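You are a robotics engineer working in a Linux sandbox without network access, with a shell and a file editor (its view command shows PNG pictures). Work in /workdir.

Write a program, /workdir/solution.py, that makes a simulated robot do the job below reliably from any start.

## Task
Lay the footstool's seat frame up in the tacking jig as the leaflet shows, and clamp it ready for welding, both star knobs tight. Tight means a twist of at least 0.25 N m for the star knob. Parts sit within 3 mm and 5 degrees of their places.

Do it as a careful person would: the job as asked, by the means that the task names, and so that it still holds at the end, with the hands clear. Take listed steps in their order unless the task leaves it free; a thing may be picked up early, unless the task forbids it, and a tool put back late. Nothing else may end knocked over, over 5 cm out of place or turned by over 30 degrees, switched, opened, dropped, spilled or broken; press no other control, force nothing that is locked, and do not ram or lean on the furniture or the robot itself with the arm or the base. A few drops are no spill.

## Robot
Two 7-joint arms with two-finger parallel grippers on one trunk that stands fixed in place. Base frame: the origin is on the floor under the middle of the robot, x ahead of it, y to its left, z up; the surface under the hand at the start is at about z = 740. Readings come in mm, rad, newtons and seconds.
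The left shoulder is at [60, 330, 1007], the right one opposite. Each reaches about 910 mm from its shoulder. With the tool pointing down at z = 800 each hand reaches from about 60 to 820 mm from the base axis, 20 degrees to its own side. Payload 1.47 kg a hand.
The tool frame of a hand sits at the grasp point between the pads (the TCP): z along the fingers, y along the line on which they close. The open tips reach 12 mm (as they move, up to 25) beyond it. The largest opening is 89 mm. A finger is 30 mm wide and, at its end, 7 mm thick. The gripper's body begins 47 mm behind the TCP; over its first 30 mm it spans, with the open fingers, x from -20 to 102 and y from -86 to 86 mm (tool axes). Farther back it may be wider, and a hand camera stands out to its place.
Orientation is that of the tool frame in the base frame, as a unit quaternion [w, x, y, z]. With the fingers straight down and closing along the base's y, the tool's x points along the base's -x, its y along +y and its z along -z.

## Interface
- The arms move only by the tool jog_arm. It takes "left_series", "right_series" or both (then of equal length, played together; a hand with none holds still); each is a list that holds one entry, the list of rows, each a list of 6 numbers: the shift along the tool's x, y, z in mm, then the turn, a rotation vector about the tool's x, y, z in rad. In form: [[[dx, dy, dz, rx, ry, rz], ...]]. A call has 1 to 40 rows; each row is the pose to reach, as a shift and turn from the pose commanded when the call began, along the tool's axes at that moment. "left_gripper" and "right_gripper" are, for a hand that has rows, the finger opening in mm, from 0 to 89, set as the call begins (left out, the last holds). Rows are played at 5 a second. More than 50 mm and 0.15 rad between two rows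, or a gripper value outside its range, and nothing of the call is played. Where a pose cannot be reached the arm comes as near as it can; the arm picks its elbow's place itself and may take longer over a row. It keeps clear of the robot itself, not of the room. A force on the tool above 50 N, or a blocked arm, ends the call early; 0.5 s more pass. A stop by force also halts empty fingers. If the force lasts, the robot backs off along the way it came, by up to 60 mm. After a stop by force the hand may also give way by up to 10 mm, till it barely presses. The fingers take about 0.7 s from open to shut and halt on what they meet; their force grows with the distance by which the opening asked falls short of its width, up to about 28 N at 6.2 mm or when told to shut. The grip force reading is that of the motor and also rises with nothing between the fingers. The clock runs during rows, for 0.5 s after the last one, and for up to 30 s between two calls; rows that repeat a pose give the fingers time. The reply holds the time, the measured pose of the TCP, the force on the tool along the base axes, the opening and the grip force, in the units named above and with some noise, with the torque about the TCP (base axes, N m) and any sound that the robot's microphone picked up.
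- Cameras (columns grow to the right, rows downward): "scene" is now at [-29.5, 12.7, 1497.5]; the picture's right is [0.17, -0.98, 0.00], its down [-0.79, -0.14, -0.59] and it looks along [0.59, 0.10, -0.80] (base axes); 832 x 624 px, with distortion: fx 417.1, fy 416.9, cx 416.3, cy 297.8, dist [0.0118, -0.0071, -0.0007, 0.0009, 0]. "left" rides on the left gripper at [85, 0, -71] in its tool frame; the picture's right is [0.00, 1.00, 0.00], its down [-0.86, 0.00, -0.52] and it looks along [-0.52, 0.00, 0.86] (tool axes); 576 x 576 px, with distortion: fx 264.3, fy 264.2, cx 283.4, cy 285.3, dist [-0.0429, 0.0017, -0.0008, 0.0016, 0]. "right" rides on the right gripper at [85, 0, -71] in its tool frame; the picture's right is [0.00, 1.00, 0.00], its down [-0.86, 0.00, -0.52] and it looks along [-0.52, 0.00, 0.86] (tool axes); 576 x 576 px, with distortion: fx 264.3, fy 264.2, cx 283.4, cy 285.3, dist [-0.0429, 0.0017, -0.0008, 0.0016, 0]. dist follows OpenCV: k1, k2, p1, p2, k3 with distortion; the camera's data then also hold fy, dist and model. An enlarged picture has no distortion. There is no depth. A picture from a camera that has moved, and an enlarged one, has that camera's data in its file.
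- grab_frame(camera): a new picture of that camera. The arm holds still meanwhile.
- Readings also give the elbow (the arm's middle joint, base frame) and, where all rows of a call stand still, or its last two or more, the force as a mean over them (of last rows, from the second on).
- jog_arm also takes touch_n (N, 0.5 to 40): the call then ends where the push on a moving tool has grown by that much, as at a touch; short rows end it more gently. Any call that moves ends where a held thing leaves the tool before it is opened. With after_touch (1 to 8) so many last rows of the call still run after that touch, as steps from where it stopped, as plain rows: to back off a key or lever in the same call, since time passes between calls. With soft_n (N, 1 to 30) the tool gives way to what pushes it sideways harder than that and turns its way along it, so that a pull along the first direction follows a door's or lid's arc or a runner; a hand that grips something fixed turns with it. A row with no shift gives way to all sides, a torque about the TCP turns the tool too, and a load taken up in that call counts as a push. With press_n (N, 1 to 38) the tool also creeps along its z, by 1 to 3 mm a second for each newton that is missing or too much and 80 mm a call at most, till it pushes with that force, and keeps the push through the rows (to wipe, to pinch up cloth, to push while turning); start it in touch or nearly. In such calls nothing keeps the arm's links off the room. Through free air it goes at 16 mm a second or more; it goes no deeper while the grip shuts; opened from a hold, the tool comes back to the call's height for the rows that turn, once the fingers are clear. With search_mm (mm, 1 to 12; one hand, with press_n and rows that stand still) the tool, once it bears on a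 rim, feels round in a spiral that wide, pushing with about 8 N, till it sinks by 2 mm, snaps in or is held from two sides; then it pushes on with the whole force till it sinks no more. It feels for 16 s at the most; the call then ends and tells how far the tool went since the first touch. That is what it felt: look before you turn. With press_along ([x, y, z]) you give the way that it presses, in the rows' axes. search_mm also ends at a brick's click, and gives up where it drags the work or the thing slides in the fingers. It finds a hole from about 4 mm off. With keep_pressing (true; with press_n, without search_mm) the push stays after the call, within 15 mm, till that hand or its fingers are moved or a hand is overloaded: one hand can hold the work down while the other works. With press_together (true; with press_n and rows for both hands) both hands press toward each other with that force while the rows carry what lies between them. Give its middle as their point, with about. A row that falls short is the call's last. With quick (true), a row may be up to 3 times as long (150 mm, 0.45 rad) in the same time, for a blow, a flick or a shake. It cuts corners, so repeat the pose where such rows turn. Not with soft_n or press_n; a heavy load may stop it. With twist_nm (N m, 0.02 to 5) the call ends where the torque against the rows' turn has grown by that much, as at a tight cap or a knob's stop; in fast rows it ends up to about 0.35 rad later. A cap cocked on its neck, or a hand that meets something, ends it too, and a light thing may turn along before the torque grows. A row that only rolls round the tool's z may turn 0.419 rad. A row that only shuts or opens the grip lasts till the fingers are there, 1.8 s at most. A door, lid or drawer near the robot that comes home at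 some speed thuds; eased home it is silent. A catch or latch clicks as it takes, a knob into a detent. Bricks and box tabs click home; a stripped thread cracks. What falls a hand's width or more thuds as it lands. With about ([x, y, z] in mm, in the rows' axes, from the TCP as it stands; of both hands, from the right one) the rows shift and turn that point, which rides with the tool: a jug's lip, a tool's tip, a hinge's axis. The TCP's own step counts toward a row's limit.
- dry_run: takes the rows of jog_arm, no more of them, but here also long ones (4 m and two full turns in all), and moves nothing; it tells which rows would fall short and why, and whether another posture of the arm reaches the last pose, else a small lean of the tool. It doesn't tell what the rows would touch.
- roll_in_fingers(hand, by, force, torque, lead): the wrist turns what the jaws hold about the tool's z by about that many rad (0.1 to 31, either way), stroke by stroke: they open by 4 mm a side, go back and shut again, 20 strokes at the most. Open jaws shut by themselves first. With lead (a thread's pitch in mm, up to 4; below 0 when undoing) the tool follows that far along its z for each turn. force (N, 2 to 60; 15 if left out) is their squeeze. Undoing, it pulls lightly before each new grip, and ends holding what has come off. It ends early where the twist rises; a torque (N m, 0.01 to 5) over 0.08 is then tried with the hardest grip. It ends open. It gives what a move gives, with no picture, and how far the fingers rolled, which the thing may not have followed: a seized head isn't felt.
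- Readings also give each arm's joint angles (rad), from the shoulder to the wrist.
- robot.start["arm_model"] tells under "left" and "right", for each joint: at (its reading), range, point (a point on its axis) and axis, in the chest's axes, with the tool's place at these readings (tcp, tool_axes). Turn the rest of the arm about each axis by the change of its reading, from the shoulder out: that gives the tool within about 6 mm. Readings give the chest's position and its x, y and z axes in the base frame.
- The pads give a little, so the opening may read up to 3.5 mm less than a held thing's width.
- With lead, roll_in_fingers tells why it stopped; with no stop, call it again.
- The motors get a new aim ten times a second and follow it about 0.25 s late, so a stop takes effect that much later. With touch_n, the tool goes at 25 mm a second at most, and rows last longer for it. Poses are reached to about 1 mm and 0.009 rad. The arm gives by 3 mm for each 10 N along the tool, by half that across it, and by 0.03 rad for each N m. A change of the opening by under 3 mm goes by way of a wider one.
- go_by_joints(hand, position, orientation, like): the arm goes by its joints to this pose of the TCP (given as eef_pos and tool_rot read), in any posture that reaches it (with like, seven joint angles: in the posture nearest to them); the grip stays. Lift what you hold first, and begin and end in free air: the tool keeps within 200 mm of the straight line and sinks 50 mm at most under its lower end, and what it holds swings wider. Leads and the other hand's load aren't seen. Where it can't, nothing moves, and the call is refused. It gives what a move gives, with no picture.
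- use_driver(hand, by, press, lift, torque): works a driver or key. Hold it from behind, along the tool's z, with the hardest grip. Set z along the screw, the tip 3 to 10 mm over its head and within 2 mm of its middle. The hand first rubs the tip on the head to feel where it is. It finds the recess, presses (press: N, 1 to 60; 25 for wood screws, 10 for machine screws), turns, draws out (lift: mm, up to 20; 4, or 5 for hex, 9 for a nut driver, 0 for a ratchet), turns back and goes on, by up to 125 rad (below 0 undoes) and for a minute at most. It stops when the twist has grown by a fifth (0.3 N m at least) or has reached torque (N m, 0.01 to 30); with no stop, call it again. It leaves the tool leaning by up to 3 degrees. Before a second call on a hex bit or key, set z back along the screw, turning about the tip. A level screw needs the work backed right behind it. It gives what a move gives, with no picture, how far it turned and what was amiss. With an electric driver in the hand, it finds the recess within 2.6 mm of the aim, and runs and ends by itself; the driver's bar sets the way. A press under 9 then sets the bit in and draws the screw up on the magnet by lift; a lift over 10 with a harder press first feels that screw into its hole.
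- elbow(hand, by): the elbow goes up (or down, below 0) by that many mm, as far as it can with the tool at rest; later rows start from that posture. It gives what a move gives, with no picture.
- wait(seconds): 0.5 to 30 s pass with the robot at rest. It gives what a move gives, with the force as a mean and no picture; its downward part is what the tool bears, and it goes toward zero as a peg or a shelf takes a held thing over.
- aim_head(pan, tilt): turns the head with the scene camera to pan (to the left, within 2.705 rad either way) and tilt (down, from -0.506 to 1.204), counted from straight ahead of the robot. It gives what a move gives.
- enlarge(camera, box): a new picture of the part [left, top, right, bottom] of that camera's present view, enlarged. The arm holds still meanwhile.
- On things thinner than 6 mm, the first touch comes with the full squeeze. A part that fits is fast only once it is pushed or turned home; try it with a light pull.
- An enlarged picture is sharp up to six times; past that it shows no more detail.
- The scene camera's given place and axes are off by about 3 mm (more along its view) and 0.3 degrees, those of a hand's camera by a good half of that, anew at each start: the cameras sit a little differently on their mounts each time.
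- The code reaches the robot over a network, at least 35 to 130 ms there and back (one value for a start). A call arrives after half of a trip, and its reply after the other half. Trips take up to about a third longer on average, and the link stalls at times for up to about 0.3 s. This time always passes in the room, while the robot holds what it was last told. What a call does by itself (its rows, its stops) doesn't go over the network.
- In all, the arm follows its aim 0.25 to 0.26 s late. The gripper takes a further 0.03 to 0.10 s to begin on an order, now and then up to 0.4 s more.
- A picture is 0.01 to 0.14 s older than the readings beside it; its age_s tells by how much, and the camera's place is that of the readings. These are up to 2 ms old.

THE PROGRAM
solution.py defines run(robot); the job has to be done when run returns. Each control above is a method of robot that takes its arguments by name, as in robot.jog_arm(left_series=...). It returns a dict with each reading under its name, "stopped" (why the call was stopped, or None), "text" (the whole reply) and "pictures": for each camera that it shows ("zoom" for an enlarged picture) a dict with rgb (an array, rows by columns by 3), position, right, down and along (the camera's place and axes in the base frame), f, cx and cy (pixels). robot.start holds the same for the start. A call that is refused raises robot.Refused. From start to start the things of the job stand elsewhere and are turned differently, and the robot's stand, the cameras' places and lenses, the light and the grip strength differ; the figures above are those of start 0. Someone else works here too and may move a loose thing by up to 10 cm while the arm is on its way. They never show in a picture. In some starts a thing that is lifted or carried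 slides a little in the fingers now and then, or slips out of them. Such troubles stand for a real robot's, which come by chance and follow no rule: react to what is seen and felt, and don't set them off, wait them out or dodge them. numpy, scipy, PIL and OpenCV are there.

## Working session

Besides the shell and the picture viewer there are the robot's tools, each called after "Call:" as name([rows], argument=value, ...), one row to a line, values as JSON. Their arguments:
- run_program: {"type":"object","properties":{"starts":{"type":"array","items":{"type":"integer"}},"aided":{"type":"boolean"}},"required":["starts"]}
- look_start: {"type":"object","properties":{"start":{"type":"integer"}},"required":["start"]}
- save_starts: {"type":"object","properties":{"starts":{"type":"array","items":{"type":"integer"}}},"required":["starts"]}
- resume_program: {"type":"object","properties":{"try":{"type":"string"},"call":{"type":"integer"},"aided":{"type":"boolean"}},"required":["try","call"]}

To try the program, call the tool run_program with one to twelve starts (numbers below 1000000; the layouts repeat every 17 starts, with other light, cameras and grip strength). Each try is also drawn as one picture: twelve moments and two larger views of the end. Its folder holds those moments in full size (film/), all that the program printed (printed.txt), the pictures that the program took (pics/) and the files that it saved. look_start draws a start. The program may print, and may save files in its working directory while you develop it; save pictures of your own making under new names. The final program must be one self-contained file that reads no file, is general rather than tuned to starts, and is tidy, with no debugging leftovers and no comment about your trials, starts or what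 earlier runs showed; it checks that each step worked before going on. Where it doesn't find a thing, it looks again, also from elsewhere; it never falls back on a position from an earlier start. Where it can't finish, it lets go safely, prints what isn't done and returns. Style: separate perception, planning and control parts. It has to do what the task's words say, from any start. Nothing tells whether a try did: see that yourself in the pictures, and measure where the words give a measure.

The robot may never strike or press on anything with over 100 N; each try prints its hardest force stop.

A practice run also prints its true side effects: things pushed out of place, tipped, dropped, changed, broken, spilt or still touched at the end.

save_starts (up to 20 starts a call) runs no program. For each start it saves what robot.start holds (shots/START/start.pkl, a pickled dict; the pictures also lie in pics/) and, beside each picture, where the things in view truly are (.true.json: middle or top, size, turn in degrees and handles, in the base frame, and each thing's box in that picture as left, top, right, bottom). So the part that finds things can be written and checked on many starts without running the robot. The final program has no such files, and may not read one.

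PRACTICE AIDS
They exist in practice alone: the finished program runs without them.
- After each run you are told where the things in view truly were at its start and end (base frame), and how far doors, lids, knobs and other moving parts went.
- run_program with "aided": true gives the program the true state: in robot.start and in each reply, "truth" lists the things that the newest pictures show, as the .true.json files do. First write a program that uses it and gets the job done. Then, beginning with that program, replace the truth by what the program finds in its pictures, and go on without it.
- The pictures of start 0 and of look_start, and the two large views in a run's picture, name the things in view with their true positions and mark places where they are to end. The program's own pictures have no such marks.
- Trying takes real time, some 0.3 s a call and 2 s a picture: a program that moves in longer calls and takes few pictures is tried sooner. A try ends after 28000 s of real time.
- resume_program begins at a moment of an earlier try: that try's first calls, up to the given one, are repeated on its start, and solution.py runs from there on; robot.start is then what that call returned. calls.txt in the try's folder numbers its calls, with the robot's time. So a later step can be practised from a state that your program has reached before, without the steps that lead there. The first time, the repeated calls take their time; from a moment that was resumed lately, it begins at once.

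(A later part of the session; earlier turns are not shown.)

```bash
cd /workdir && cat dev/src/70_job.py
```

```text
# =============================================================================
# The job
# =============================================================================

BOARD_VIEWS = (((-60, 400, -20), 0.0, 0.35), ((60, 380, -20), 1.3, 0.1), ((60, 330, -20), -1.5, 0.15))
JIG_VIEWS = ((-2.4, 0.0), (-1.3, 0.55), (-0.3, 0.1), (0.0, 0.6), (1.3, 0.05))     # (yaw, tilt), left hand
RING_FIELD = box_corners(-PLATE * (1.05, 0.95, 0), PLATE * (1.05, 0.95, 0))
HEAD_AIMS = ((0.0, 0.9), (0.5, 0.9), (-0.5, 0.9), (0.0, 0.6))                       # (pan, tilt)
# How high over its place a part first meets something.
ENTRY = {PIN: 8.0, LONG_TUBE: 36.0, SHORT_TUBE: 20.0, THIN_TUBE: 20.0, SOCKET: 20.0, BAR: 26.0, KNOB: 14.0}
# Shifts to try while a part catches there.
NUDGES = {PIN: np.vstack([0 * X, circle(2.5, count=6)]),
          SHORT_TUBE: np.array([-X, X]), THIN_TUBE: np.array([-X, X])}
THREAD_START = 7.5      # how high over its place a knob's thread takes
TIGHT = 0.45            # N m
MAX_SETBACKS = 20
MAX_STEPS = 80


def shortfall(parts):
    """How many of each kind are lacking among some parts."""
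    return {kind: count for kind in LEAFLET_ORDER
            if (count := len(kind.places) - sum(part.kind is kind for part in parts)) > 0}


class Job:
    """Holds what is known about the bench and works through the leaflet."""

    def __init__(self, rig):
        self.rig = rig
        self.jig = None
        self.grounds = []       # the bench without the parts: with generous, and with scant outlines
        self.parts = []
        self.tight = set()      # the places of the knobs that are tight
        self.carried = None     # the move whose part is in a hand
        self.suspect = None     # the part with which the last step went wrong
        self.setbacks = 0
        self.failures = []      # tool poses with which a step went wrong

    def goal(self, kind, place):
        return self.jig @ kind.places[place]

    def terrain(self, without=None, scant=True):
        return self.grounds[scant].with_parts([part for part in self.parts if part is not without])

    def plan(self, ask):
        """What a planner answers that keeps well clear of the clutter; else, one that goes nearer."""
        answers = (ask(Planner(self.jig, ground, self.parts, self.failures)) for ground in self.grounds)
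        return next(filter(None, answers), None)

    # ---- getting about

    def go(self, arm, tool, grip=None, move=None):
        """Take a hand, with the part that it holds for a move, to a pose by a clear way."""
        cargo, opening = move.cargo if move else np.zeros((0, 3)), round(max(arm.opening, grip or 0))
        stations = self.plan(lambda planner: plan_route(arm.side, arm.aim, tool, opening, cargo,
                                                        planner.around(move and move.part)))
        if stations is None:
            raise Trouble(f"there is no clear way for the {arm.side} hand")
        arm.travel(*stations, grip=grip)

    def park(self, *sides):
        for side in sides:
            arm, tool = self.rig.arms[side], parking_pose(side)
            if np.linalg.norm((arm.aim - tool)[:3, 3]) > 5:
                self.go(arm, tool)

    # ---- looking round

    def tour(self, side, close):
        """Wide views of half the board from a hand's camera; on request also close ones of the plate."""
        arm, sign, wide, near = self.rig.arms[side], SIDES[side], [], []
        plate = carry(self.jig, RING_FIELD)
        veer = (0.0, 0.35, -0.35)[self.setbacks % 3]       # each new look is from somewhere else
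        for target, yaw, tilt in BOARD_VIEWS:
            target = carry(self.jig, np.multiply(target, (1, sign, 1)))
            tool = overview_pose(side, target, (yaw + veer) * sign, tilt, 400)
            if tool is not None:
                arm.travel(tool, grip=MAX_OPENING)
                wide.append(self.rig.look(side))
        for index, (yaw, tilt) in enumerate(JIG_VIEWS):
            tool = overview_pose(side, self.jig[:3, 3], (yaw + veer) * sign, tilt, 320)
            if tool is not None and (close or index in (0, 2)):
                arm.travel(tool)
                near += [self.rig.look(side, plate)] if close else []
                wide += [self.rig.look(side)] if index in (0, 2) else []
        arm.travel(parking_pose(side))
        near += [self.rig.look(side, plate)] if close else []
        return wide, near

    def ring_views(self, side):
        """Views of a ring from as near as a held part will be."""
        arm, sign, views = self.rig.arms[side], SIDES[side], []
        hole = carry(self.jig, HOLES[0] * (1, -sign, 1))
        for yaw in (0.3, -1.3):
            yaws = sign * yaw + np.linspace(-0.4, 0.4, 5)
            tools = viewing_poses(hole, yaws, (0.0, 0.2, 0.4), [165], (0.2,))
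            costs = strain(side, tools) + crowding(side, tools, (MAX_OPENING,), self.terrain(scant=False))
            if np.isfinite(costs.min()):
                self.go(arm, tools[costs.argmin()])
                views.append(self.rig.look(side, hole + box_corners((-30, -30, 0), (30, 30, 0))))
        self.park(side)
        return views

    def half_views(self):
        halves = [box_corners((-270, -40 * sign, -26), (300, 570 * sign, 0)) for sign in SIDES.values()]
        return [self.rig.look("scene", carry(self.jig, half)) for half in halves]

    def set_up(self):
        """Find the jig, calibrate the cameras on it, and find the parts."""
        rig = self.rig
        for side, arm in rig.arms.items():
            arm.take_posture(parking_pose(side))
        if self.setbacks:
            rig.aim_head(*HEAD_AIMS[self.setbacks % len(HEAD_AIMS) - 1])
        self.jig, self.parts = find_jig(rig.look("scene")), []
        if self.jig is None:
            raise Trouble("the jig is not in sight")
        close, wide = [rig.look("scene", carry(self.jig, RING_FIELD))], self.half_views()
        balance_colours(rig.cameras["scene"], close, self.jig)
        for side in SIDES:
            far, near = self.tour(side, close=True)
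            balance_colours(rig.cameras[side], near, self.jig)
            fit_base_error(rig.cameras[side], far + near)
            wide, close = wide + far, close + near
        self.align(close)
        self.take_stock(wide)
        self.align(close + [view for side in SIDES for view in self.ring_views(side)])

    def align(self, views):
        for view in views:
            view.refresh()
        result = calibrate(views, self.jig)
        if result is None or result[1] > 0.6:
            raise Trouble("the jig's rings could not be made out")
        self.jig = result[0]

    def take_stock(self, views):
        """Bring the list of parts and the map of the bench up to date."""
        for view in views:
            view.refresh()
        grid = work_area(self.jig, 1.0)
        fixtures = [bench := find_bench(views, self.jig)] + [carry(self.jig, solid) for solid in JIG_SOLIDS]
        bare = Terrain(grid, np.zeros(grid.shape, np.float32)).with_solids(fixtures)
        kept, doubtful = self.review(views, bare)
        found = find_parts(shortfall(kept), views, bare, work_area(self.jig, 2.5), kept, self.is_convincing)
        sure = [part for part in found if part.match > GOOD_MATCH]
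        for part in sure + doubtful + [part for part in found if part not in sure]:
            if part.kind in shortfall(kept) and not any(overlap(part, other) for other in kept):
                kept.append(part)
        for part in kept:
            places = [place for place in range(len(part.kind.places))
                      if self.is_seated(replace(part, place=place))]
            if part.place is None and places:
                part.place, part.pose = places[0], self.goal(part.kind, places[0])
        self.parts, self.suspect = kept, None
        clutter = find_clutter(views, self.jig, bench, self.parts)
        leaflets = find_leaflets(views, self.jig, self.parts, clutter)
        generous, scant = np.maximum(clutter, leaflets), np.where(leaflets > 0, leaflets, trimmed(clutter))
        self.grounds = [Terrain(grid, heights).with_solids(fixtures) for heights in (generous, scant)]

    def review(self, views, bare):
        """The known parts that the views show where they were, and placed ones that they leave in doubt."""
        kept, doubtful = [], []
        for part in self.parts:
            around = bare.with_parts([other for other in self.parts if other is not part])
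            if part.place is None:
                seen = relocate(part, views, around)
                kept += [seen] if seen.match > GOOD_MATCH and part is not self.suspect else []
            elif part.kind is KNOB:
                seen = locate_on_stud(replace(part, pose=self.goal(KNOB, part.place)), views, around)
                kept += [seen] if seen.match > 0.35 or part.place in self.tight else []
            elif self.is_seated(seen := locate_in_jig(part, self.without_rings(part, views), around)):
                kept.append(part)
            elif seen.match > 0.1 and part is not self.suspect:
                doubtful.append(part)
        return kept, doubtful

    def is_convincing(self, part):
        """A fair match will do for a part that went astray, except amid tall clutter, which may mimic it."""
        astray = self.parts and self.grounds and self.grounds[-1].at(part.middle) < part.middle[2] + 40
        return part.match > (FAIR_MATCH if astray else GOOD_MATCH)

    def survey(self):
        self.park(*SIDES)
        self.take_stock(self.half_views() + [view for side in SIDES for view in self.tour(side, False)[0]])

    def is_seated(self, seen):
        goal = self.goal(seen.kind, seen.place)
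        goal[2, 3] = np.clip(seen.middle[2], goal[2, 3] - 2, goal[2, 3])      # it can't truly sit too low
        offset, angle = misplacement(seen, goal)
        return seen.match > FAINT_MATCH and offset < 2.7 and angle < np.radians(4)

    def watch(self, part, *cameras):
        """Close views of a part; for a pin, without the rings that share its colour."""
        return self.without_rings(part, [self.rig.look_at(name, part) for name in cameras])

    def without_rings(self, part, views):
        rings = [carry(self.jig, hole + circle(RING_RADIUS + 1.5)) for hole in HOLES]
        return [view.ignoring(rings) for view in views] if part.kind is PIN else views

    # ---- handling one part

    def approach(self, arm, part, tool, opening):
        """Hover over a part and see where exactly it lies; returns the correction to its pose."""
        self.go(arm, shift(HOVER * Z) @ tool, opening)
        views, terrain = [], self.terrain(part)
        for cameras in ([arm.side], ["scene", *(side for side in SIDES if side != arm.side)]):
            views += self.watch(part, *cameras)
            seen = relocate(part, views, terrain)
            offset, angle = misplacement(seen, part.pose)
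            if seen.match > 0.5 and offset < 3.5 and angle < 0.15:
                correction, part.pose = seen.pose @ inverse(part.pose), seen.pose
                arm.trim(shift(HOVER * Z) @ correction @ tool)
                return correction
        raise Trouble(f"a {part.kind.name} is not where it was")

    def drag(self, arm, slide):
        part = slide.part
        path = self.approach(arm, part, slide.pick, 0.0) @ slide.path
        if not arm.feel(shift(-3 * Z) @ path[0], 2.0, gently=10) or arm.pose[2, 3] > path[0, 2, 3] + 3:
            raise Trouble(f"the fingertips did not land on a {part.kind.name}")
        rows = [arm.aim] * 4 + [row for a, b in zip(path, path[1:]) for row in glide(arm.side, a, b, 4.0)]
        arm.press(rows, 12.0 if part.kind.is_rod else 5.0)
        arm.travel(shift(4 * Z) @ arm.aim, step=2.0)
        arm.travel(shift(HOVER * Z) @ arm.aim, step=15.0)
        part.pose = slide.target
        self.survey()

    def grip(self, arm, move):
        """Close the fingers on a part."""
        kind = move.part.kind
        move.pick = self.approach(arm, move.part, move.pick, move.opening) @ move.pick
        if arm.feel(move.pick, 3.0) and arm.pose[2, 3] > move.pick[2, 3] + 1.5:
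            raise Trouble(f"the fingers touched something on the way to a {kind.name}")
        arm.set_grip(0.0)
        if not arm.holds(move.width):
            raise Trouble(f"the fingers missed a {kind.name}")

    def lift(self, arm, move):
        self.carried, move.part.place = move, None
        error = inverse(arm.pose) @ move.pick      # the jaws take out what lies across them
        move.held = shift(error[:3, 3] * (X + Z)) @ turn(rotation_vector(error) * Y) @ move.held
        arm.travel(*plan_lift(arm.side, move.pick, round(move.width), move.cargo,
                              self.terrain(move.part, scant=False)), step=15.0)

    def check_hold(self, arm, move):
        """The pose in which the part now sits in the fingers; None if it can't be made out."""
        kind = move.part.kind
        if not arm.holds(move.width):
            raise Trouble(f"a {kind.name} slipped in the fingers")
        guess = Part(kind, arm.pose @ move.held)
        views = self.watch(guess, *SIDES, *["scene"] * kind.is_rod)
        seen = locate_in_hand(guess, arm.pose, views, self.terrain(move.part))
        return inverse(arm.pose) @ seen.pose if seen.match > FAINT_MATCH else None

    def adapt(self, move, held):
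        """Fit a move to the hold that was seen; returns whether a way was found."""
        change, onward = inverse(move.held) @ held, replace(move, held=held)
        if np.linalg.norm(change[:3, 3]) > 3.0 or np.linalg.norm(rotation_vector(change)) > 0.05:
            onward = self.plan(lambda planner: planner.carry_on(onward))
        if onward:
            move.held, move.target, move.place = held, onward.target, onward.place
        return bool(onward)

    def set_down(self, arm, move):
        """Lower the held part till it rests on the board."""
        arm.travel(shift(HOVER / 2 * Z) @ move.release, step=15.0)
        arm.feel(shift(-4 * Z) @ move.release, 3.0, gently=12)
        if arm.pose[2, 3] > move.release[2, 3] + 8:
            raise Trouble(f"something lies where a {move.part.kind.name} was to be set down")

    def put_in(self, arm, move):
        """Lower the held part into its place, a knob down to its thread; returns whether it went in."""
        kind = move.part.kind
        seat = shift((kind is KNOB) * THREAD_START * Z) @ move.release
        nudges = NUDGES.get(kind, np.zeros((0, 3))) @ self.jig[:3, :3].T
        start = shift((ENTRY[kind] + 6) * Z) @ move.release
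        arm.travel(shift((arm.aim - start)[2, 3] * Z) @ start, step=15.0)
        if not arm.feel(start, 3.0):
            arm.trim(start)
            if kind is PIN:     # it would swivel in the fingers if it were rubbed over the plate
                went_in = arm.peck(seat, 3.5, 8.0, nudges)
            else:
                arm.peck(seat, 12.0, 4.0, nudges)
                went_in = arm.push_home(seat)
            if went_in:
                return True
        arm.travel(shift((start[2, 3] + 20 - arm.aim[2, 3]) * Z) @ arm.aim, step=15.0)
        return False

    def deliver(self, arm, move):
        """Take the held part to where it goes, by how it is seen to sit in the fingers."""
        for _ in range(5):
            self.go(arm, shift(HOVER * Z) @ (release := move.release), move=move)
            held = self.check_hold(arm, move)
            if not (held is not None and self.adapt(move, held)) and move.place is not None:
                break
            if np.any(np.abs(move.release - release) > (0.05, 0.05, 0.05, 4.0)):
                continue
            if move.place is None:
                return self.set_down(arm, move)
            if self.put_in(arm, move):
                return
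        raise Trouble(f"a {move.part.kind.name} would not go into its place")

    def tighten(self, arm, move):
        """Run the knob down its stud till the twist rises."""
        left = 2 * np.pi * (THREAD_START / THREAD_PITCH + 5)
        while left > 1:
            rolled, met = arm.screw(min(left, 31.0), TIGHT)
            left -= max(rolled, 3.0)
            if met:
                self.tight.add(move.place)
                return
        raise Trouble("a star knob does not come tight")

    def let_go(self, arm, move):
        if arm.opening < move.width + 2 * RELEASE_GAP:
            arm.set_grip(move.width + 2 * RELEASE_GAP)
        self.carried = None
        arm.travel(shift(HOVER * Z) @ arm.aim, step=15.0)

    def carry_out(self, move):
        arm, part = self.rig.arms[move.side], move.part
        self.park(*(side for side in SIDES if side != move.side))
        if isinstance(move, Slide):
            return self.drag(arm, move)
        self.grip(arm, move)
        if not (part.kind is KNOB and part.place is not None):      # a knob on its stud stays there
            self.lift(arm, move)
            self.deliver(arm, move)
        part.place = move.place
        part.pose = move.target if move.place is None else self.goal(part.kind, move.place)
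        if part.kind is KNOB and move.place is not None:
            self.carried = None
            self.tighten(arm, move)
        self.let_go(arm, move)
        views = self.watch(part, *SIDES)
        if move.place is None:
            seen = relocate(part, views, self.terrain(part))
            if seen.match < FAINT_MATCH:
                raise Trouble(f"a {part.kind.name} did not stay where it was set down")
            part.pose = seen.pose
        elif not self.is_seated(locate_in_jig(part, views, self.terrain(part))):
            raise Trouble(f"a {part.kind.name} does not seem to sit in its place")

    def back_off(self):
        """Put a held part back where it came from, and lift the hands clear."""
        move, self.carried = self.carried, None
        if move and (arm := self.rig.arms[move.side]).opening > 5:
            self.failures.append(move.release)
            with contextlib.suppress(Trouble):
                self.go(arm, shift(HOVER * Z) @ move.pick, move=move)
            with contextlib.suppress(Trouble):
                arm.feel(shift((move.pick[2, 3] - 2 - arm.aim[2, 3]) * Z) @ arm.aim, 3.0, gently=12)
            arm.set_grip(arm.opening + 2 * RELEASE_GAP + 1)
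        for arm in self.rig.arms.values():
            if arm.pose[2, 3] < PLATE_Z + 100:
                if arm.reading("finger_force") > 10 and arm.opening > 2:
                    arm.set_grip(arm.opening + 8)
                with contextlib.suppress(Trouble):
                    arm.travel(shift(HOVER * Z) @ arm.aim, step=15.0)

    # ---- the whole

    def missing(self):
        """The kinds of which not all are in place, in the leaflet's order."""
        return list(shortfall([part for part in self.parts if part.place is not None
                               and (part.kind is not KNOB or part.place in self.tight)]))

    def next_move(self):
        kind = self.missing()[0]
        slack = [part for part in self.parts if part.kind is kind is KNOB
                 and part.place is not None and part.place not in self.tight]
        move = self.plan(lambda planner: planner.move(slack[0], slack[0].pose, slack[0].place) if slack
                         else planner.next_move(kind))
        if move is None:
            raise Trouble(f"no {kind.name} can be brought to its place")
        return move

    def recover(self):
        self.back_off()
        self.park(*SIDES)
        for side, arm in self.rig.arms.items():
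            with contextlib.suppress(Trouble):
                arm.take_posture(parking_pose(side))
        self.survey()

    def work(self):
        """Take one step after the other; after a setback, look at everything anew."""
        look_round = self.set_up
        for _ in range(MAX_STEPS):
            move = None
            try:
                if look_round:
                    look_round()
                    look_round = None
                if not self.missing():
                    return self.survey()
                self.carry_out(move := self.next_move())
            except Trouble as trouble:
                if move:
                    self.failures.append(move.pick)
                    self.suspect = move.part
                self.setbacks += 1
                if self.setbacks > MAX_SETBACKS:
                    raise
                print(f"Looking again, as {trouble}.")
                look_round = look_round or self.recover
        raise Trouble("the work does not come to an end")


def run(robot):
    job = Job(Rig(robot))
    try:
        job.work()
    except Trouble as trouble:
        print(f"Stopped, as {trouble}.")
        with contextlib.suppress(Trouble):
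            job.back_off()
    if job.missing():
        print(f"Not done: {', '.join(kind.name + 's' for kind in job.missing())}.")
    else:
        print("The frame is laid up and clamped.")
```

```bash
cd /workdir && cat dev/src/50_plan.py
```

```text
# =============================================================================
# Planning: grasps, places and routes
# =============================================================================

HOVER = 60.0            # the hand comes down and goes up again this far, straight
RELEASE_GAP = 2.2       # how far each finger opens from a part that has been placed
MAX_LEAN = np.radians(72)
DETOUR_COST = 7.0       # above this cost of a move, a stopover with a new grasp is considered
HOPELESS_COST = 40.0
ELBOW_ROOM = 45.0       # parts farther apart than this are not in each other's way
PIN_SKEWS = np.radians([0, -15, 15, -30, 30])       # jaws that shut so far askew swing a lying pin straight
SLIDE_LEANS = (0, 15, 30, 43, 54, 62)       # degrees
SLIDE_SHARES = np.linspace(0, 1, 6)
CRUISE_LEVELS = PLATE_Z + np.array([45.0, 70.0, 110.0, 170.0])     # of the lowest thing carried
FINGER_MARGINS = ((1, 1.0, np.inf), (3, 1.0, 1.0), (7, 1.0, 0.3))    # (aside, below, cost if nearer)
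HAND_MARGINS = ((10, 3.0, np.inf), (22, 10.0, 0.6))
CRUISE_MARGINS = ((3, 8.0, np.inf), (10, 20.0, 1.0), (22, 20.0, 0.3))


@dataclass
class Picks:
    """The grasps with which an arm can take a part."""
    tools: np.ndarray
    holds: np.ndarray       # the part's poses in the tool's frame
    openings: np.ndarray    # of the jaws on the way there
    costs: np.ndarray
    width: float            # of the part between the jaws


@dataclass
class Move:
    """One arm takes a part and sets it down again."""
    side: str
    part: Part
    pick: np.ndarray        # the tool's pose at the grasp
    opening: float
    width: float
    held: np.ndarray        # the part's pose in the tool's frame
    target: np.ndarray      # the part's pose as it is let go
    cost: float
    place: int = None       # the place in the jig, if that is where it goes

    @property
    def release(self):
        """The tool's pose as the part is let go."""
        return self.target @ inverse(self.held)

    @property
    def cargo(self):
        """Points on the held part, in the tool's frame."""
        return carry(self.held, skin([self.part.kind.corners], 8.0))


@dataclass
class Slide:
    """One arm presses its shut fingers on a lying part and drags it to where it can be gripped."""
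    side: str
    part: Part
    path: np.ndarray        # the tool's poses as it drags
    target: np.ndarray      # the part's pose at the end
    cost: float

    @property
    def pick(self):
        return self.path[0]


@functools.cache
def hand_points(*openings):
    """Points on the fingers at some openings, and sparser ones on the rest of the hand."""
    fingers = [finger_solids(opening) for opening in openings]
    return (skin([solid for solids in fingers for solid in solids[:2] + solids[4:6]], 4.5),
            skin(HAND_SOLIDS + fingers[0][2:4] + fingers[0][6:], 14.0))


def nearness(terrain, points, margins):
    """The cost of how near sets of points come to the terrain."""
    cost = np.zeros(len(points))
    for aside, below, penalty in margins:
        live = np.isfinite(cost)
        cost[live] += np.where((points[live, :, 2] - terrain.at(points[live], aside)).min(1) < below,
                               penalty, 0)
    return cost


def crowding(side, tools, openings, terrain):
    """The cost of how near fingers, hand and forearm come to things; infinite if they would touch."""
    fingers, hand = hand_points(*openings)
    _, wrists, forearms = solve_arm(side, tools)
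    arm = wrists[:, None] - forearms[:, None] * np.array([0, 70, 140, 210])[:, None]
    cost = nearness(terrain, arm, ((60, 65.0, np.inf), (60, 90.0, 0.6)))
    for points, margins in ((hand, HAND_MARGINS), (fingers, FINGER_MARGINS)):
        live = np.flatnonzero(np.isfinite(cost))
        for batch in np.array_split(live, len(live) // 100 + 1):
            cost[batch] += nearness(terrain, carry(tools[batch], points), margins)
    return cost


def spacing(a, b):
    """The gap between two parts, seen from above."""
    one, other = (carry(part.pose, skin([part.kind.corners], 8.0))[:, :2] for part in (a, b))
    return np.linalg.norm(one[:, None] - other, axis=2).min()


def best_of(steps):
    return min(filter(None, steps), key=lambda step: step.cost, default=None)


def cheapest(costs, surcharge):
    """The index and size of the least cost plus surcharge; surcharges are slow, so they are put off."""
    order = np.argsort(costs)[:np.isfinite(costs).sum()]
    best = (None, np.inf)
    for start in range(0, len(order), 60):
        batch = order[start:start + 60]
        if costs[batch[0]] >= best[1]:
            break
        totals = costs[batch] + surcharge(batch)
        if totals.min() < best[1]:
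            best = (batch[totals.argmin()], totals.min())
    return best


@functools.cache
def side_grasps(kind, attitude):
    """Ways to hold a part by its sides: tool poses in its resting frame, and their costs."""
    solid = carry(ATTITUDES[attitude], kind.pieces[0][0])
    low, high = solid.min(0), solid.max(0)
    tip = tip_reach(kind.width)
    pad = np.array([(x, 0, tip - z) for x in np.arange(-15.5, 16) for z in np.arange(0.5, 38)])
    standing = not kind.is_rod and attitude != LYING
    lever = 75 if kind in (SHORT_TUBE, THIN_TUBE) else 45       # heavy rods droop if held far off centre
    reach = ([0] if standing else np.array([0, 0.15, 0.3]) * (high - low)[0] if not kind.is_rod
             else [0, 14, 28, 42] if kind is BAR else [0, 14, 28, 42, 54])
    found = []
    for tilt in np.radians(np.arange(-70, 71, 5 if attitude == LYING else 10)):
        tool = DOWNWARD @ turn(tilt * Y)
        points = carry(tool, pad)
        if standing:
            anchor = carry(tool, (0, 0, tip - 10))
            shifts = [(high[2] - depth) * Z - anchor for depth in (-2, 2, 6, 10, 14)]
        elif kind.is_rod:
            shifts = [(low[2] + rise - points[:, 2].min()) * Z for rise in (2.2, 5, 8.5, 12.2)]
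        else:
            shifts = [(-depth - points[:, 2].min()) * Z for depth in (4.8, 7.5, 10, 14)
                      if depth < -low[2] - 2]
        for move in shifts:
            x, _, z = (points + move).T
            band = np.abs(x) < 1 if standing else z < high[2] if kind.is_rod else np.abs(z) < 1
            band &= (z < high[2] - 1) & (z > low[2]) & (pad[:, 2] < tip - 2)
            if not band.any():
                continue
            for offset in np.unique(np.outer(reach, (-1, 1))):
                along = 0 if standing else (low[0] + high[0]) / 2 + offset - x[band].mean()
                size = np.sum(band & (x + along > low[0]) & (x + along < high[0]))
                cost = ((140 if kind.is_rod else 20) / max(size, 1)) ** 2 + (offset / lever) ** 2
                body = carry(shift(move + along * X) @ tool, hand_points(kind.width)[1])
                in_the_way = kind.is_rod and (np.abs(body) < high + (10, 4, 4)).all(1).any()
                if size >= (65 if kind.is_rod else 16) and not in_the_way:
                    found.append((shift(move + along * X) @ tool, cost))
    tools, costs = map(np.array, zip(*found))
    if not standing:
        return np.vstack([tools, tools @ turn(np.pi * Z)]), np.tile(costs, 2)
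    if kind is KNOB:
        return np.vstack([tools, turn(np.pi * Z) @ tools]), np.tile(costs, 2)
    return tools, costs


@functools.cache
def end_grasps(kind):
    """Ways to hold a lying part by its ends: squarely, or with the pads' lower corners."""
    room = min(kind.width / 2 - 1.3, 11.0)      # for the pads, under its axis
    edge = PAD_HALF_WIDTH - room / np.sqrt(2)
    holds = [(0, aside, room - 0.9) for aside in (-edge, 0, edge)]
    holds += [(sign * tilt, -sign * edge, room / np.sqrt(2))
              for sign in (-1, 1) for tilt in np.radians(np.arange(10, 61, 10))]
    tilts, asides, depths = np.array(holds).T
    anchors = np.c_[asides, 0 * asides, tip_reach(2 * kind.half[2]) - depths]
    tools = spin(Z, np.array([[-np.pi / 2], [np.pi / 2]])) @ DOWNWARD @ spin(Y, tilts) @ shift(-anchors)
    return tools.reshape(-1, 4, 4), np.tile(2 + np.abs(asides) / 20, 2)


def seatings(kind, goal):
    """The poses in which a part may be let go so that it ends at a goal, and their costs."""
    count = kind.repeats if kind.is_rod else 24
    poses = goal @ spin(Z, np.arange(count) * 2 * np.pi / count)
    if kind.reversible and not kind.is_rod:
        poses = np.vstack([poses, poses @ turn(np.pi * Y)])
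    if kind is not LONG_TUBE:
        return poses, np.zeros(len(poses))
    # A long tube may be set down on one edge, from which it drops flat: that reaches farther.
    rolls = np.radians([0, -3, 3, -6, 6, -9, 9, -12, 12])
    edges = shift(np.c_[0 * rolls, -np.sign(rolls) * 9, np.full(len(rolls), -10)])
    rolled = poses[:, None] @ edges @ spin(X, rolls) @ inverse(edges)
    return rolled.reshape(-1, 4, 4), np.tile((rolls / 0.09) ** 2, count)


def fingertips(axis, leans, yaws):
    """Tool poses, leaning about their x or y, that have the lowest edge of the shut fingers at the origin."""
    leans = np.radians(np.unique(np.outer(leans, (-1, 1))))
    edges = np.outer(np.sign(leans), np.cross(Z, axis)) * (PAD_HALF_WIDTH, 6.5, 0) + tip_reach(0.0) * Z
    tools = spin(Z, np.radians(yaws))[:, None] @ DOWNWARD @ spin(axis, leans) @ shift(-edges)
    return tools.reshape(-1, 4, 4)


def rod_slidings(part):
    """A rod shifts under the fingertips, or is drawn along or swung by one end.

    Each way is given as the rod's motions, with sets of tool paths to choose from in turn.
    """
    tools = shift(part.kind.half[2] * Z) @ fingertips(Y, SLIDE_LEANS, np.arange(0, 360, 30))[:, None]
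    for offset in np.vstack([circle(distance, count=8) for distance in (18, 45, 80)]):
        motions = shift(np.outer(SLIDE_SHARES, offset))
        yield motions, [motions @ shift(part.middle) @ tools]
    for end in np.outer((-1, 1), part.kind.half[0] * part.pose[:3, 0]):
        for distance in (25, 60):
            motions = shift(np.outer(SLIDE_SHARES * distance, unit(end)))
            yield motions, [motions @ shift(part.middle + lever * end) @ tools for lever in (0.5, 0.85)]
        for angle in np.radians([-9, 9, -17, 17, -30, 30]):
            motions = shift(part.middle + end) @ spin(Z, SLIDE_SHARES * angle) @ shift(-part.middle - end)
            yield motions, [motions @ shift(part.middle - lever * end) @ tools for lever in (0.65, 0.3, 0.0)]


def round_slidings(part):
    """A round part slides along its axis under the fingertips, or rolls across them."""
    frame, radius = part.resting_frame, part.kind.width / 2 * Z
    spots = frame @ shift(np.outer((-7, 3, 13), X))[:, None]
    skews = np.add.outer((0, 180), (-40, -20, 0, 20, 40)).ravel()
    leaning = spin(Z, np.radians([[90], [270]])) @ DOWNWARD @ spin(Y, np.radians([-22, -12, 12, 22]))
    touches = shift(np.outer((0, -7, 7), X) - radius - tip_reach(0.0) * Z)
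    flats = (leaning.reshape(-1, 1, 4, 4) @ touches).reshape(-1, 4, 4)
    across = shift(radius) @ fingertips(X, (0, 15, 30, 40), (90, 270))
    aslant = shift(radius) @ np.vstack([fingertips(Y, SLIDE_LEANS, skews),
                                        fingertips(X, (15, 30), skews + 90)])
    for distance in (-45, -25, -12, 12, 25, 45):
        motions = shift(np.outer(SLIDE_SHARES * distance, frame[:3, 0]))
        yield motions, [motions @ (spots @ np.vstack([flats, across, aslant])).reshape(-1, 1, 4, 4)]
    for distance in (-20, -10, 10, 20):
        motions = shift(np.outer(SLIDE_SHARES * distance, frame[:3, 1]))
        tools = (spots @ (across if abs(distance) > 10 else np.vstack([flats, across]))).reshape(-1, 1, 4, 4)
        onward = np.sign(tools[..., :3, 0] @ frame[:3, 1])[..., None] * X
        yield motions, [motions @ tools @ shift(onward * distance * (SLIDE_SHARES[:, None] - 0.5))]


def plan_lift(side, tool, opening, cargo, terrain):
    """Stations by which a part leaves its spot.

    A part near the bench's edge is brought inward before it is raised, lest a fall take it to the floor.
    """
    middle = carry(tool, cargo.mean(0))
    offsets = np.vstack([circle(distance, rise, 12) for distance in (45, 80, 120) for rise in (12, 21, 32)])
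    tops = shift(offsets * (X + Y) + HOVER * Z) @ tool
    before, after = terrain.brink(middle), terrain.brink(middle + offsets)
    costs = after + before * offsets[:, 2] / 80 + np.linalg.norm(offsets, axis=1) / 600

    def hindrance(batch):
        paths = (shift(offsets[batch, None] * np.linspace(Z, 1, 11)) @ tool).reshape(-1, 4, 4)
        cost = strain(side, paths) + crowding(side, paths, (opening,), terrain) \
            + nearness(terrain, carry(paths, cargo), ((3, 7.0, np.inf),))
        return 0.05 * (cost.reshape(len(batch), -1).max(1) + strain(side, tops[batch]))

    best = cheapest(np.where(after < before - 0.2, costs, np.inf), hindrance)[0]
    if best is None:
        return [shift(HOVER * Z) @ tool]
    return [shift(offsets[best] * Z) @ tool, shift(offsets[best]) @ tool, tops[best]]


def plan_route(side, start, end, opening, cargo, terrain):
    """Stations for a way from one tool pose to another: up, across and down; or None.

    cargo holds points on what is carried, in the tool's frame.
    """
    body = np.vstack([hand_points(opening)[0][::5], hand_points(opening)[1][::3], cargo])

    def ways_out(tool, level):
        lift = max(0.0, level - carry(tool, body)[:, 2].min()) * Z
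        inward = unit((SHOULDERS[side] - tool[:3, 3]) * (1, 1, 0))
        ways = [[shift(lift) @ tool]]
        hub = shift((*(SHOULDERS[side] - 420 * inward)[:2], level + 130)) @ DOWNWARD
        outward = heading(-inward)
        hub = hub @ turn(-(outward + np.clip(wrap(lean_and_yaw(side, tool)[1] - outward), -2, 2)) * Z)
        for aside in [shift(lift + pull * inward) @ tool for pull in (80, 160, -80)]:
            ways += [[ways[0][0], aside], [aside], [ways[0][0], aside, hub]]
        ways.append([ways[0][0], hub])
        return [(way, cost) for way in ways if np.isfinite(cost := leg_cost(tool, *way, lift=True))]

    def leg_cost(*stations, lift=False):
        path = np.vstack([glide(side, a, b, 20.0) for a, b in zip(stations, stations[1:])])
        cost = 0.05 + 0.02 * strain(side, path)
        if len(cargo):
            cost += 0.3 * terrain.brink(carry(path, cargo.mean(0, keepdims=True))[:, 0])
        near_start = (np.abs(path - start) < (0.3, 0.3, 0.3, 50)).all((1, 2))
        cost[np.isinf(cost) & near_start] = 2.0     # where the hand already is, it can be
        across = np.linalg.norm((path - stations[0])[:, :2, 3], axis=1) > 1 if lift else cost > 0
        if np.isfinite(cost).all() and across.any():
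            cost[across] += 0.3 * crowding(side, path[across], (opening,), terrain) \
                + 0.3 * nearness(terrain, carry(path[across], body), CRUISE_MARGINS)
        return cost.sum() + 0.2 * len(stations)

    best = (np.inf, None)
    for level in CRUISE_LEVELS:
        pairs = itertools.product(ways_out(start, level), ways_out(end, level))
        for (out, out_cost), (back, back_cost) in sorted(pairs, key=lambda pair: pair[0][1] + pair[1][1]):
            least = out_cost + back_cost + 0.0025 * np.linalg.norm((out[-1] - back[-1])[:3, 3]) + 0.4
            if least < best[0] and (cost := out_cost + back_cost + leg_cost(out[-1], back[-1])) < best[0]:
                best = (cost, out + back[::-1] + [end])
    return best[1]


class Planner:
    """Chooses the next step toward having all parts of one kind in their places."""

    def __init__(self, jig, ground, parts, failures=()):
        self.jig, self.ground, self.parts = jig, ground, parts
        self.failures = failures        # tool poses with which a step went wrong
        self._terrains, self._picks = {}, {}

    def around(self, part):
        """The terrain with all parts but one."""
        if part not in self._terrains:
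            self._terrains[part] = self.ground.with_parts(
                [other for other in self.parts if other is not part])
        return self._terrains[part]

    def suppose(self, part, pose):
        """The part as it would be at another pose."""
        moved = Part(part.kind, pose)
        self._terrains[moved] = self.around(part)
        return moved

    def effort(self, side, tools):
        """The cost of holding the tool at some poses, and above them."""
        flat = tools.reshape(-1, 4, 4)
        lean = angle_between(flat[:, :3, 2], -Z)
        cost = np.where(lean < MAX_LEAN, 1.2 * lean ** 2, np.inf)
        for lift in (0, HOVER):
            live = np.isfinite(cost)
            cost[live] += strain(side, shift(lift * Z) @ flat[live])
        for failure in self.failures:
            cost += 1.5 * (np.abs(flat - failure) < (0.25, 0.25, 0.25, 15)).all((1, 2))
        return cost.reshape(tools.shape[:-2])

    # ---- single steps

    def picks(self, side, part, endwise=False):
        if (side, part, endwise) not in self._picks:
            self._picks[side, part, endwise] = self.plan_picks(side, part, endwise)
        return self._picks[side, part, endwise]

    def plan_picks(self, side, part, endwise):
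        """Each grasp that an arm can reach, from the direction that suits it best."""
        kind = part.kind
        grasps, costs = end_grasps(kind) if endwise else side_grasps(kind, part.attitude)
        width = 2 * kind.half[2] if endwise else kind.width
        count = 1 if kind.is_rod or part.attitude == LYING else kind.repeats
        yaws, skews = np.arange(count) * 2 * np.pi / count, np.zeros(count)
        if kind is PIN and part.attitude == LYING and not endwise:
            yaws, skews = PIN_SKEWS, np.abs(PIN_SKEWS)
        tools = part.resting_frame @ spin(Z, yaws) @ grasps[:, None]
        costs = costs[:, None] * (1 + 6 * skews) + 3 * skews + self.effort(side, tools)
        spans = width * np.cos(skews) + 2 * kind.half[2] * np.sin(skews)
        openings = np.round(spans + np.array([[10], [5]]))
        totals = costs[:, None] + np.array([[0.0], [0.6]])
        for opening in np.unique(openings):
            rows, _, columns = live = np.nonzero(np.isfinite(totals) & (openings == opening))
            totals[live] += crowding(side, tools[rows, columns], (opening, width), self.around(part))
        rows = np.flatnonzero(np.isfinite(totals).any((1, 2)))
        gaps, columns = np.unravel_index(totals[rows].reshape(-1, openings.size).argmin(1), openings.shape)
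        return Picks(tools[rows, columns], inverse(part.resting_frame @ grasps[rows]) @ part.pose,
                     openings[gaps, columns], totals[rows, gaps, columns], width)

    def move(self, part, goal, place=None, endwise=False):
        """The best move of a part to a goal by either arm; or None."""
        return best_of(self.plan_move(side, part, self.picks(side, part, endwise), goal, place)
                       for side in SIDES)

    def move_in(self, part, place):
        return self.move(part, self.jig @ part.kind.places[place], place)

    def plan_move(self, side, part, picks, goal, place):
        if not len(picks.tools):
            return None
        targets, target_costs = seatings(part.kind, goal)
        releases = targets @ inverse(picks.holds)[:, None]
        costs = picks.costs[:, None] + target_costs + self.effort(side, releases)
        if part.kind is KNOB and place is not None:
            costs[angle_between(releases[..., :3, 2], -Z) > 0.03] = np.inf
        openings = (picks.width + 2 * RELEASE_GAP, picks.width)
        index, cost = cheapest(costs.ravel(), lambda batch: crowding(
            side, releases.reshape(-1, 4, 4)[batch], openings, self.around(part)))
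        if index is None:
            return None
        row, column = divmod(index, len(targets))
        return Move(side, part, picks.tools[row], float(picks.openings[row]), picks.width,
                    picks.holds[row], targets[column], cost, place)

    def plan_slide(self, side, part, paths, target):
        """The best of some tool paths by which an arm can drag a part to a target; or None."""
        costs = self.effort(side, paths[:, [0, -1]]).mean(1)
        index, cost = cheapest(costs, lambda batch: crowding(
            side, paths[batch][:, [0, 3, -1]].reshape(-1, 4, 4), (0.0,), self.around(part)
        ).reshape(len(batch), -1).max(1))
        if index is None:
            return None
        return Slide(side, part, paths[index], target, cost / 2 + (1 if part.kind.is_rod else 3))

    # ---- ways round

    def clear_spots(self, part, attitudes, count):
        """Poses on the board with room all round, in some attitudes."""
        kind, terrain = part.kind, self.around(part)
        depth = -carry(attitudes[0], kind.corners)[:, 2].min()
        spots = carry(self.jig, Grid((-170, -380), (100, 380), 20.0).points(0.0)).reshape(-1, 3)
        spots[:, 2] = BOARD_Z + depth
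        poses = (shift(spots)[:, None] @ attitudes).reshape(-1, 4, 4)
        points = carry(poses, skin([kind.corners], 8.0))
        clear = (terrain.at(points, 10).max(1) < BOARD_Z + 2) & (terrain.at(points).min(1) > BOARD_Z - 2)
        poses, tightness = poses[clear], (terrain.at(points[clear], 22) > BOARD_Z + 2).mean(1)
        remoteness = np.linalg.norm(poses[:, :3, 3] - self.jig[:3, 3], axis=1) / 2000 \
            + terrain.brink(poses[:, :3, 3]) / 2
        chosen = []
        for pose in poses[np.argsort(tightness + remoteness)]:
            if len(chosen) < count and all(np.abs((pose - other)[:3] * (70, 0, 70, 0.5)).max() > 45
                                           for other in chosen):
                chosen.append(pose)
        return chosen

    def stopovers(self, part, free):
        """Moves that set a part down for a new grasp; a pin stands only in a hole."""
        kind, moves = part.kind, []
        if kind is PIN:
            moves += [self.move_in(part, place) for place in free]
        elif part.attitude != INVERTED:
            attitudes = spin(Z, np.arange(0, np.pi, np.pi / 4) if kind.is_rod else np.zeros(1))
            moves += [self.move(part, pose) for pose in self.clear_spots(part, attitudes, 16)]
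        if part.attitude != UPRIGHT:
            for yaws, count in (np.pi + np.array([0, -0.8, 0.8, -1.6, 1.6]), 25), (np.arange(9) * 0.7, 120):
                moves += [self.move(part, pose, endwise=endwise)
                          for pose in self.clear_spots(part, spin(Z, yaws) @ ATTITUDES[LYING], count)
                          for endwise in (False, True)[:1 + (part.attitude == LYING)]]
                if any(moves) or np.isinf(self.grasp_cost(part)):
                    break
        if part.attitude == INVERTED:
            moves += [self.move(part, pose) for pose in self.clear_spots(part, ATTITUDES[INVERTED][None], 6)]
        return sorted(filter(None, moves), key=lambda move: move.cost)

    def slides(self, part):
        """Ways to drag a level rod, pin or socket over clear ground."""
        kind, frame, terrain = part.kind, part.resting_frame, self.around(part)
        if kind is KNOB or not (kind.is_rod or part.attitude == LYING) or abs(frame[2, 0]) > 0.02:
            return []
        points = carry(part.pose, skin([kind.corners], 8.0))
        floor = part.solids[0][:, 2].min()
        base = carry(frame, circle(13) * ((3, 1, 1) if kind.is_rod else (1.2, 0.6, 1)))
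        found = []
        for motions, choices in (rod_slidings if kind.is_rod else round_slidings)(part):
            swept = carry(motions[1:], points)
            if (terrain.at(swept).max() < floor + 2 and terrain.at(swept[-1], 3).max() < floor + 2
                    and terrain.at(carry(motions[-1], base)).min() > floor - 2):
                ways = (best_of(self.plan_slide(side, part, paths, motions[-1] @ part.pose) for side in SIDES)
                        for paths in choices)
                found.append(next(filter(None, ways), None))
        return list(filter(None, found))

    def grasp_cost(self, part):
        """The cost of the best grasp of a part by either arm; infinite if no hand can get at it."""
        return min(self.picks(side, part, endwise).costs.min(initial=np.inf) for side in SIDES
                   for endwise in (False, True)[:1 + (part.attitude == LYING)])

    def onward_cost(self, part, place):
        """What it would still cost to bring a part to its place; a guess, if that takes several moves."""
        if part.kind is KNOB and part.attitude == LYING:
            if move := self.move(part, shift((*part.middle[:2], BOARD_Z + KNOB.half[2]))):
                return move.cost + 3
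        elif part.attitude != INVERTED and (move := self.move_in(part, place)):
            return move.cost
        wrists = carry(part.resting_frame, [(-200, 0, 150), (200, 0, 150)])      # of a hand that leans far
        remoteness = min(np.linalg.norm(wrists - shoulder, axis=1).min() for shoulder in SHOULDERS.values())
        return DETOUR_COST + 3 + min(self.grasp_cost(part), HOPELESS_COST + remoteness / 4)

    def by_stopover(self, part, place, free):
        best = None
        for move in self.stopovers(part, [other for other in free if other != place]):
            if best is None or move.cost < best.cost - 1:
                cost = move.cost + self.onward_cost(self.suppose(part, move.target), place)
                best = best_of([best, replace(move, cost=cost)])
        return best

    def by_slides(self, part, place):
        """The first of up to four slides after which a part can be gripped; or None."""
        best, beam = None, [(None, part, 0.0)]
        for _ in range(4):
            ways = []
            for first, start, spent in beam:
                for slide in self.slides(start):
                    moved = self.suppose(part, slide.target)
                    total = spent + slide.cost + self.onward_cost(moved, place)
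                    ways.append((replace(first or slide, cost=total), moved, spent + slide.cost))
            ways.sort(key=lambda way: -way[0].cost)
            directions = [moved.pose[:3, 0] if part.kind.is_rod else moved.middle - part.middle
                          for _, moved, _ in ways]
            by_heading = {round(heading(direction) / 0.1): way for direction, way in zip(directions, ways)}
            beam = sorted(by_heading.values(), key=lambda way: way[0].cost)[:4]
            best = best_of([best, *(way[0] for way in beam)])
            if best and best.cost < DETOUR_COST + 1:
                break
        return best

    def make_room(self, part):
        """A step that takes a loose neighbour out of the way of a part; or None."""
        def opens(removed, added=()):
            rest = [other for other in self.parts if other not in removed]
            return np.isfinite(Planner(self.jig, self.ground, [*rest, *added]).grasp_cost(part))

        near = [other for other in self.parts
                if other is not part and other.place is None and spacing(part, other) < ELBOW_ROOM]
        if opens([]) or not opens(near):
            return None
        for other in sorted(near, key=lambda other: (not opens([other]), spacing(part, other))):
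            for step in sorted(self.stopovers(other, []) + self.slides(other), key=lambda step: step.cost):
                moved = Part(other.kind, step.target)
                if spacing(part, moved) > ELBOW_ROOM or opens([other], [moved]):
                    return step
        return None

    def detour(self, part, place, free):
        """The first step of a way that takes a part to a place in several; or None."""
        best = self.by_stopover(part, place, free)
        if not (best and best.cost < DETOUR_COST):
            slide = self.by_slides(part, place)
            if slide and slide.cost < DETOUR_COST + 3 + self.grasp_cost(part):
                best = best_of([best, slide])
        return best if best and best.cost < HOPELESS_COST else self.make_room(part)

    def free_places(self, kind):
        taken = [part.place for part in self.parts if part.kind is kind]
        return [place for place in range(len(kind.places)) if place not in taken]

    def carry_on(self, move):
        """A move that goes on from a changed hold: to the same goal, else to a stopover; or None."""
        part, free = move.part, self.free_places(move.part.kind)
        for side, endwise in itertools.product(SIDES, (False, True)):
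            rows = [0] * (side == move.side and not endwise)
            self._picks[side, part, endwise] = Picks(
                *(np.array([value])[rows] for value in (move.pick, move.held, move.opening, 0.0)), move.width)
        onward = self.move(part, move.target) if move.place is None else self.move_in(part, move.place)
        return onward or self.by_stopover(part, free[0], free)

    def next_move(self, kind):
        """The next step for a loose part of some kind; or None."""
        loose = [part for part in self.parts if part.kind is kind and part.place is None]
        free = self.free_places(kind)
        if not loose:
            return None
        moves = [[self.move_in(part, place) for place in free] for part in loose]
        costs = np.array([[min(move.cost, DETOUR_COST) if move else DETOUR_COST + 1 for move in row]
                          for row in moves])
        pairs = sorted(zip(*linear_sum_assignment(costs ** 2)), key=lambda pair: costs[pair])
        hard = [pair for pair in pairs if costs[pair] >= DETOUR_COST]
        # Pins stop over in holes, so the hard ones go while holes are free; else they go last.
        for row, column in hard + pairs[:len(pairs) - len(hard)] if kind is PIN else pairs:
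            move = moves[row][column]
            if costs[row, column] >= DETOUR_COST:
                move = best_of([move, self.detour(loose[row], free[column], free)])
            if move:
                return move
        return best_of(sum(moves, []))
```

```bash
cd /workdir && ls runs/023_start112 runs/023_start112/film; tail -50 runs/023_start112/log.txt | cut -c1-200; cat runs/023_start112/printed.txt | tail
```

```text
runs/023_start112:
calls.txt
d061_loose.jpg
d068_hand.jpg
d076_seat.jpg
d078_loose.jpg
d087_hand.jpg
d095_seat.jpg
d097_loose.jpg
d105_hand.jpg
d113_seat.jpg
d116_loose.jpg
d123_hand.jpg
d133_seat.jpg
d135_loose.jpg
d169_loose.jpg
d176_hand.jpg
d183_seat.jpg
d185_loose.jpg
d192_hand.jpg
d202_seat.jpg
d205_loose.jpg
d213_hand.jpg
d230_seat.jpg
d233_loose.jpg
d243_hand.jpg
d252_seat.jpg
d255_loose.jpg
d264_hand.jpg
d273_seat.jpg
d275_loose.jpg
d313_loose.jpg
d323_hand.jpg
d330_seat.jpg
d332_loose.jpg
d342_hand.jpg
d350_seat.jpg
d353_loose.jpg
d362_hand.jpg
d370_seat.jpg
d372_loose.jpg
d379_hand.jpg
d382_hand.jpg
d389_seat.jpg
d391_loose.jpg
d399_hand.jpg
d407_seat.jpg
d409_loose.jpg
d411_loose.jpg
d441_loose.jpg
d447_hand.jpg
d454_seat.jpg
d456_loose.jpg
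d466_hand.jpg
d475_seat.jpg
d478_loose.jpg
d485_hand.jpg
d494_seat.jpg
d496_loose.jpg
d503_hand.jpg
d509_loose.jpg
d512_loose.jpg
d519_hand.jpg
d525_loose.jpg
d528_loose.jpg
d535_hand.jpg
d544_seat.jpg
d546_loose.jpg
d548_loose.jpg
d556_hand.jpg
d562_loose.jpg
film
film.png
log.txt
pics
printed.txt
solution.py
v046_stock.pkl
v061_loose.pkl
v068_hand.pkl
v076_seat.pkl
v078_loose.pkl
v087_hand.pkl
v095_seat.pkl
v097_loose.pkl
v105_hand.pkl
v113_seat.pkl
v116_loose.pkl
v123_hand.pkl
v133_seat.pkl
v135_loose.pkl
v167_stock.pkl
v169_loose.pkl
v176_hand.pkl
v183_seat.pkl
v185_loose.pkl
v192_hand.pkl
v202_seat.pkl
v205_loose.pkl
v213_hand.pkl
v230_seat.pkl
v233_loose.pkl
v243_hand.pkl
v252_seat.pkl
v255_loose.pkl
v264_hand.pkl
v273_seat.pkl
v275_loose.pkl
v310_stock.pkl
v313_loose.pkl
v323_hand.pkl
v330_seat.pkl
v332_loose.pkl
v342_hand.pkl
v350_seat.pkl
v353_loose.pkl
v362_hand.pkl
v370_seat.pkl
v372_loose.pkl
v379_hand.pkl
v382_hand.pkl
v389_seat.pkl
v391_loose.pkl
v399_hand.pkl
v407_seat.pkl
v409_loose.pkl
v411_loose.pkl
v439_stock.pkl
v441_loose.pkl
v447_hand.pkl
v454_seat.pkl
v456_loose.pkl
v466_hand.pkl
v475_seat.pkl
v478_loose.pkl
v485_hand.pkl
v494_seat.pkl
v496_loose.pkl
v503_hand.pkl
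v509_loose.pkl
v512_loose.pkl
v519_hand.pkl
v525_loose.pkl
v528_loose.pkl
v535_hand.pkl
v544_seat.pkl
v546_loose.pkl
v548_loose.pkl
v556_hand.pkl
v562_loose.pkl
v592_stock.pkl
v620_stock.pkl
v646_stock.pkl
v673_stock.pkl
v701_stock.pkl
v727_stock.pkl

runs/023_start112/film:
00_0s.png
01_47s.png
02_108s.png
03_188s.png
04_270s.png
05_381s.png
06_529s.png
07_745s.png
08_973s.png
09_1256s.png
10_1473s.png
11_1723s.png
[480 1008]   grip 19.8 28.1 F [0.0, 0.1, -0.5]
[485 1013]   hand m1.00 d [0.1, 0.1, 0.6] deg [-0.0, 0.1, -0.1]
[490 1025]   feel False err [0.0, 0.4, 0.9] 4N
[494 1028]   seat m0.99 d [0.5, -0.1, -0.6] deg [-0.5, 0.0, 0.1]
[494 1028] MOVE star knob lying [568.0, 452.0, 758.0] > None left c5.3 lean 4/7 open 48.0
[496 1036]   loose m0.99 d [-0.0, -0.0, 0.2] deg [-0.1, 2.5, -0.7]
[499 1042]   grip 38.1 27.7 F [-0.4, -0.3, 0.2]
[503 1048]   hand m0.99 d [0.2, 0.1, 0.1] deg [-1.5, -0.0, 0.1]
[505 1052]   feel True err [1.7, -0.0, 4.5] 3N
[509 1056]   loose m0.90 d [2.5, 0.3, 0.4] deg [-0.0, -0.6, -0.4]
[509 1056] MOVE star knob lying [683.0, 190.0, 768.0] > None left c2.2 lean 35/55 open 48.0
[512 1070]   loose m0.79 d [-0.3, -0.0, 0.2] deg [0.0, 1.0, 1.2]
[515 1075]   grip 37.5 28.1 F [0.5, -0.3, 0.5]
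[519 1085]   hand m0.81 d [0.9, 0.1, 1.0] deg [0.7, 0.0, -0.4]
[521 1090]   feel True err [-0.5, 0.4, 3.9] 3N
[525 1093]   loose m0.90 d [-0.8, 0.3, -0.0] deg [-0.0, -0.0, -0.8]
[525 1093] MOVE star knob upright [599.0, -230.0, 765.0] > 0 right c0.4 lean 0/0 open 48.0
[528 1109]   loose m0.93 d [0.1, 0.4, 0.0] deg [-0.0, 0.0, 0.4]
[531 1114]   grip 38.9 28.0 F [0.2, -0.7, -0.1]
[535 1119]   hand m0.48 d [0.1, -0.0, 0.1] deg [0.0, -0.1, -0.7]
[538 1126]   feel False err [0.1, 0.1, 1.5] 4N
[539 1191]   ROLL [690.1, -88.1, 834.5] 18.326 
[540 1256]   ROLL [689.7, -86.6, 831.9] 15.708 
[541 1292]   ROLL [690.3, -88.3, 832.6] 4.067 the twist at the wrist rose to the torque asked for
[544 1294]   seat m0.88 d [0.4, 0.3, -0.0] deg [0.2, 0.1, 23.9]
[544 1294] MOVE star knob lying [836.0, -430.0, 762.0] > None right c7.8 lean 24/65 open 48.0
[546 1300]   loose m0.44 d [-2.0, 0.7, 0.1] deg [-5.4, 0.4, -5.0]
[548 1300]   loose m0.60 d [-0.8, 0.2, 0.3] deg [-3.3, 0.2, -0.1]
[552 1307]   grip 38.9 28.1 F [0.2, 0.2, 1.2]
[552 1307]   inward [0.0, 80.0, 12.0]
[556 1317]   hand m0.35 d [5.2, 0.1, -3.6] deg [0.8, -39.7, 1.8]
[556 1317]   CARRY ON None
[556 1317]   CARRY ON None
[558 1323]   feel True err [0.8, 1.3, 5.6] 3N
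[562 1326]   loose m0.16 d [-1.0, 0.7, 0.4] deg [-0.3, -11.2, 2.5]
[562 1326] TROUBLE a star knob did not stay where it was set down [41.9, 42.4]
[592 1400] STOCK 19 placed 18 jig [690.11, -10.14, 765.9] real 2152
[592 1400]    new star knob [700.8, -78.3, 774.5] yaw -61.0 z axis [-0.0, 0.99, -0.16] m 0.67 None
[592 1400] TROUBLE no star knob can be brought to its place [88.6, 88.9]
[620 1473] STOCK 19 placed 18 jig [690.11, -10.14, 765.9] real 2228
[620 1473] TROUBLE no star knob can be brought to its place [88.6, 88.9]
[646 1534] STOCK 19 placed 18 jig [690.11, -10.14, 765.9] real 2300
[646 1534] TROUBLE no star knob can be brought to its place [88.6, 88.9]
[673 1598] STOCK 19 placed 18 jig [690.11, -10.14, 765.9] real 2392
[673 1598] TROUBLE no star knob can be brought to its place [88.6, 88.9]
[701 1661] STOCK 19 placed 18 jig [690.11, -10.14, 765.9] real 2468
[701 1661] TROUBLE no star knob can be brought to its place [88.6, 88.9]
[727 1722] STOCK 19 placed 18 jig [690.11, -10.14, 765.9] real 2537
[727 1722] TROUBLE no star knob can be brought to its place [88.6, 88.9]
[727 1722] END real 2537 cpu 113 rss 289
Looking again, as the right arm was stopped: stopped in row 19 (right hand): the held thing left the tool; the commanded pose is now the measured one.
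Looking again, as a leg socket is not where it was.
Looking again, as a star knob did not stay where it was set down.
Looking again, as no star knob can be brought to its place.
Looking again, as no star knob can be brought to its place.
Looking again, as no star knob can be brought to its place.
Looking again, as no star knob can be brought to its place.
Looking again, as no star knob can be brought to its place.
Stopped, as no star knob can be brought to its place.
Not done: star knobs.
```

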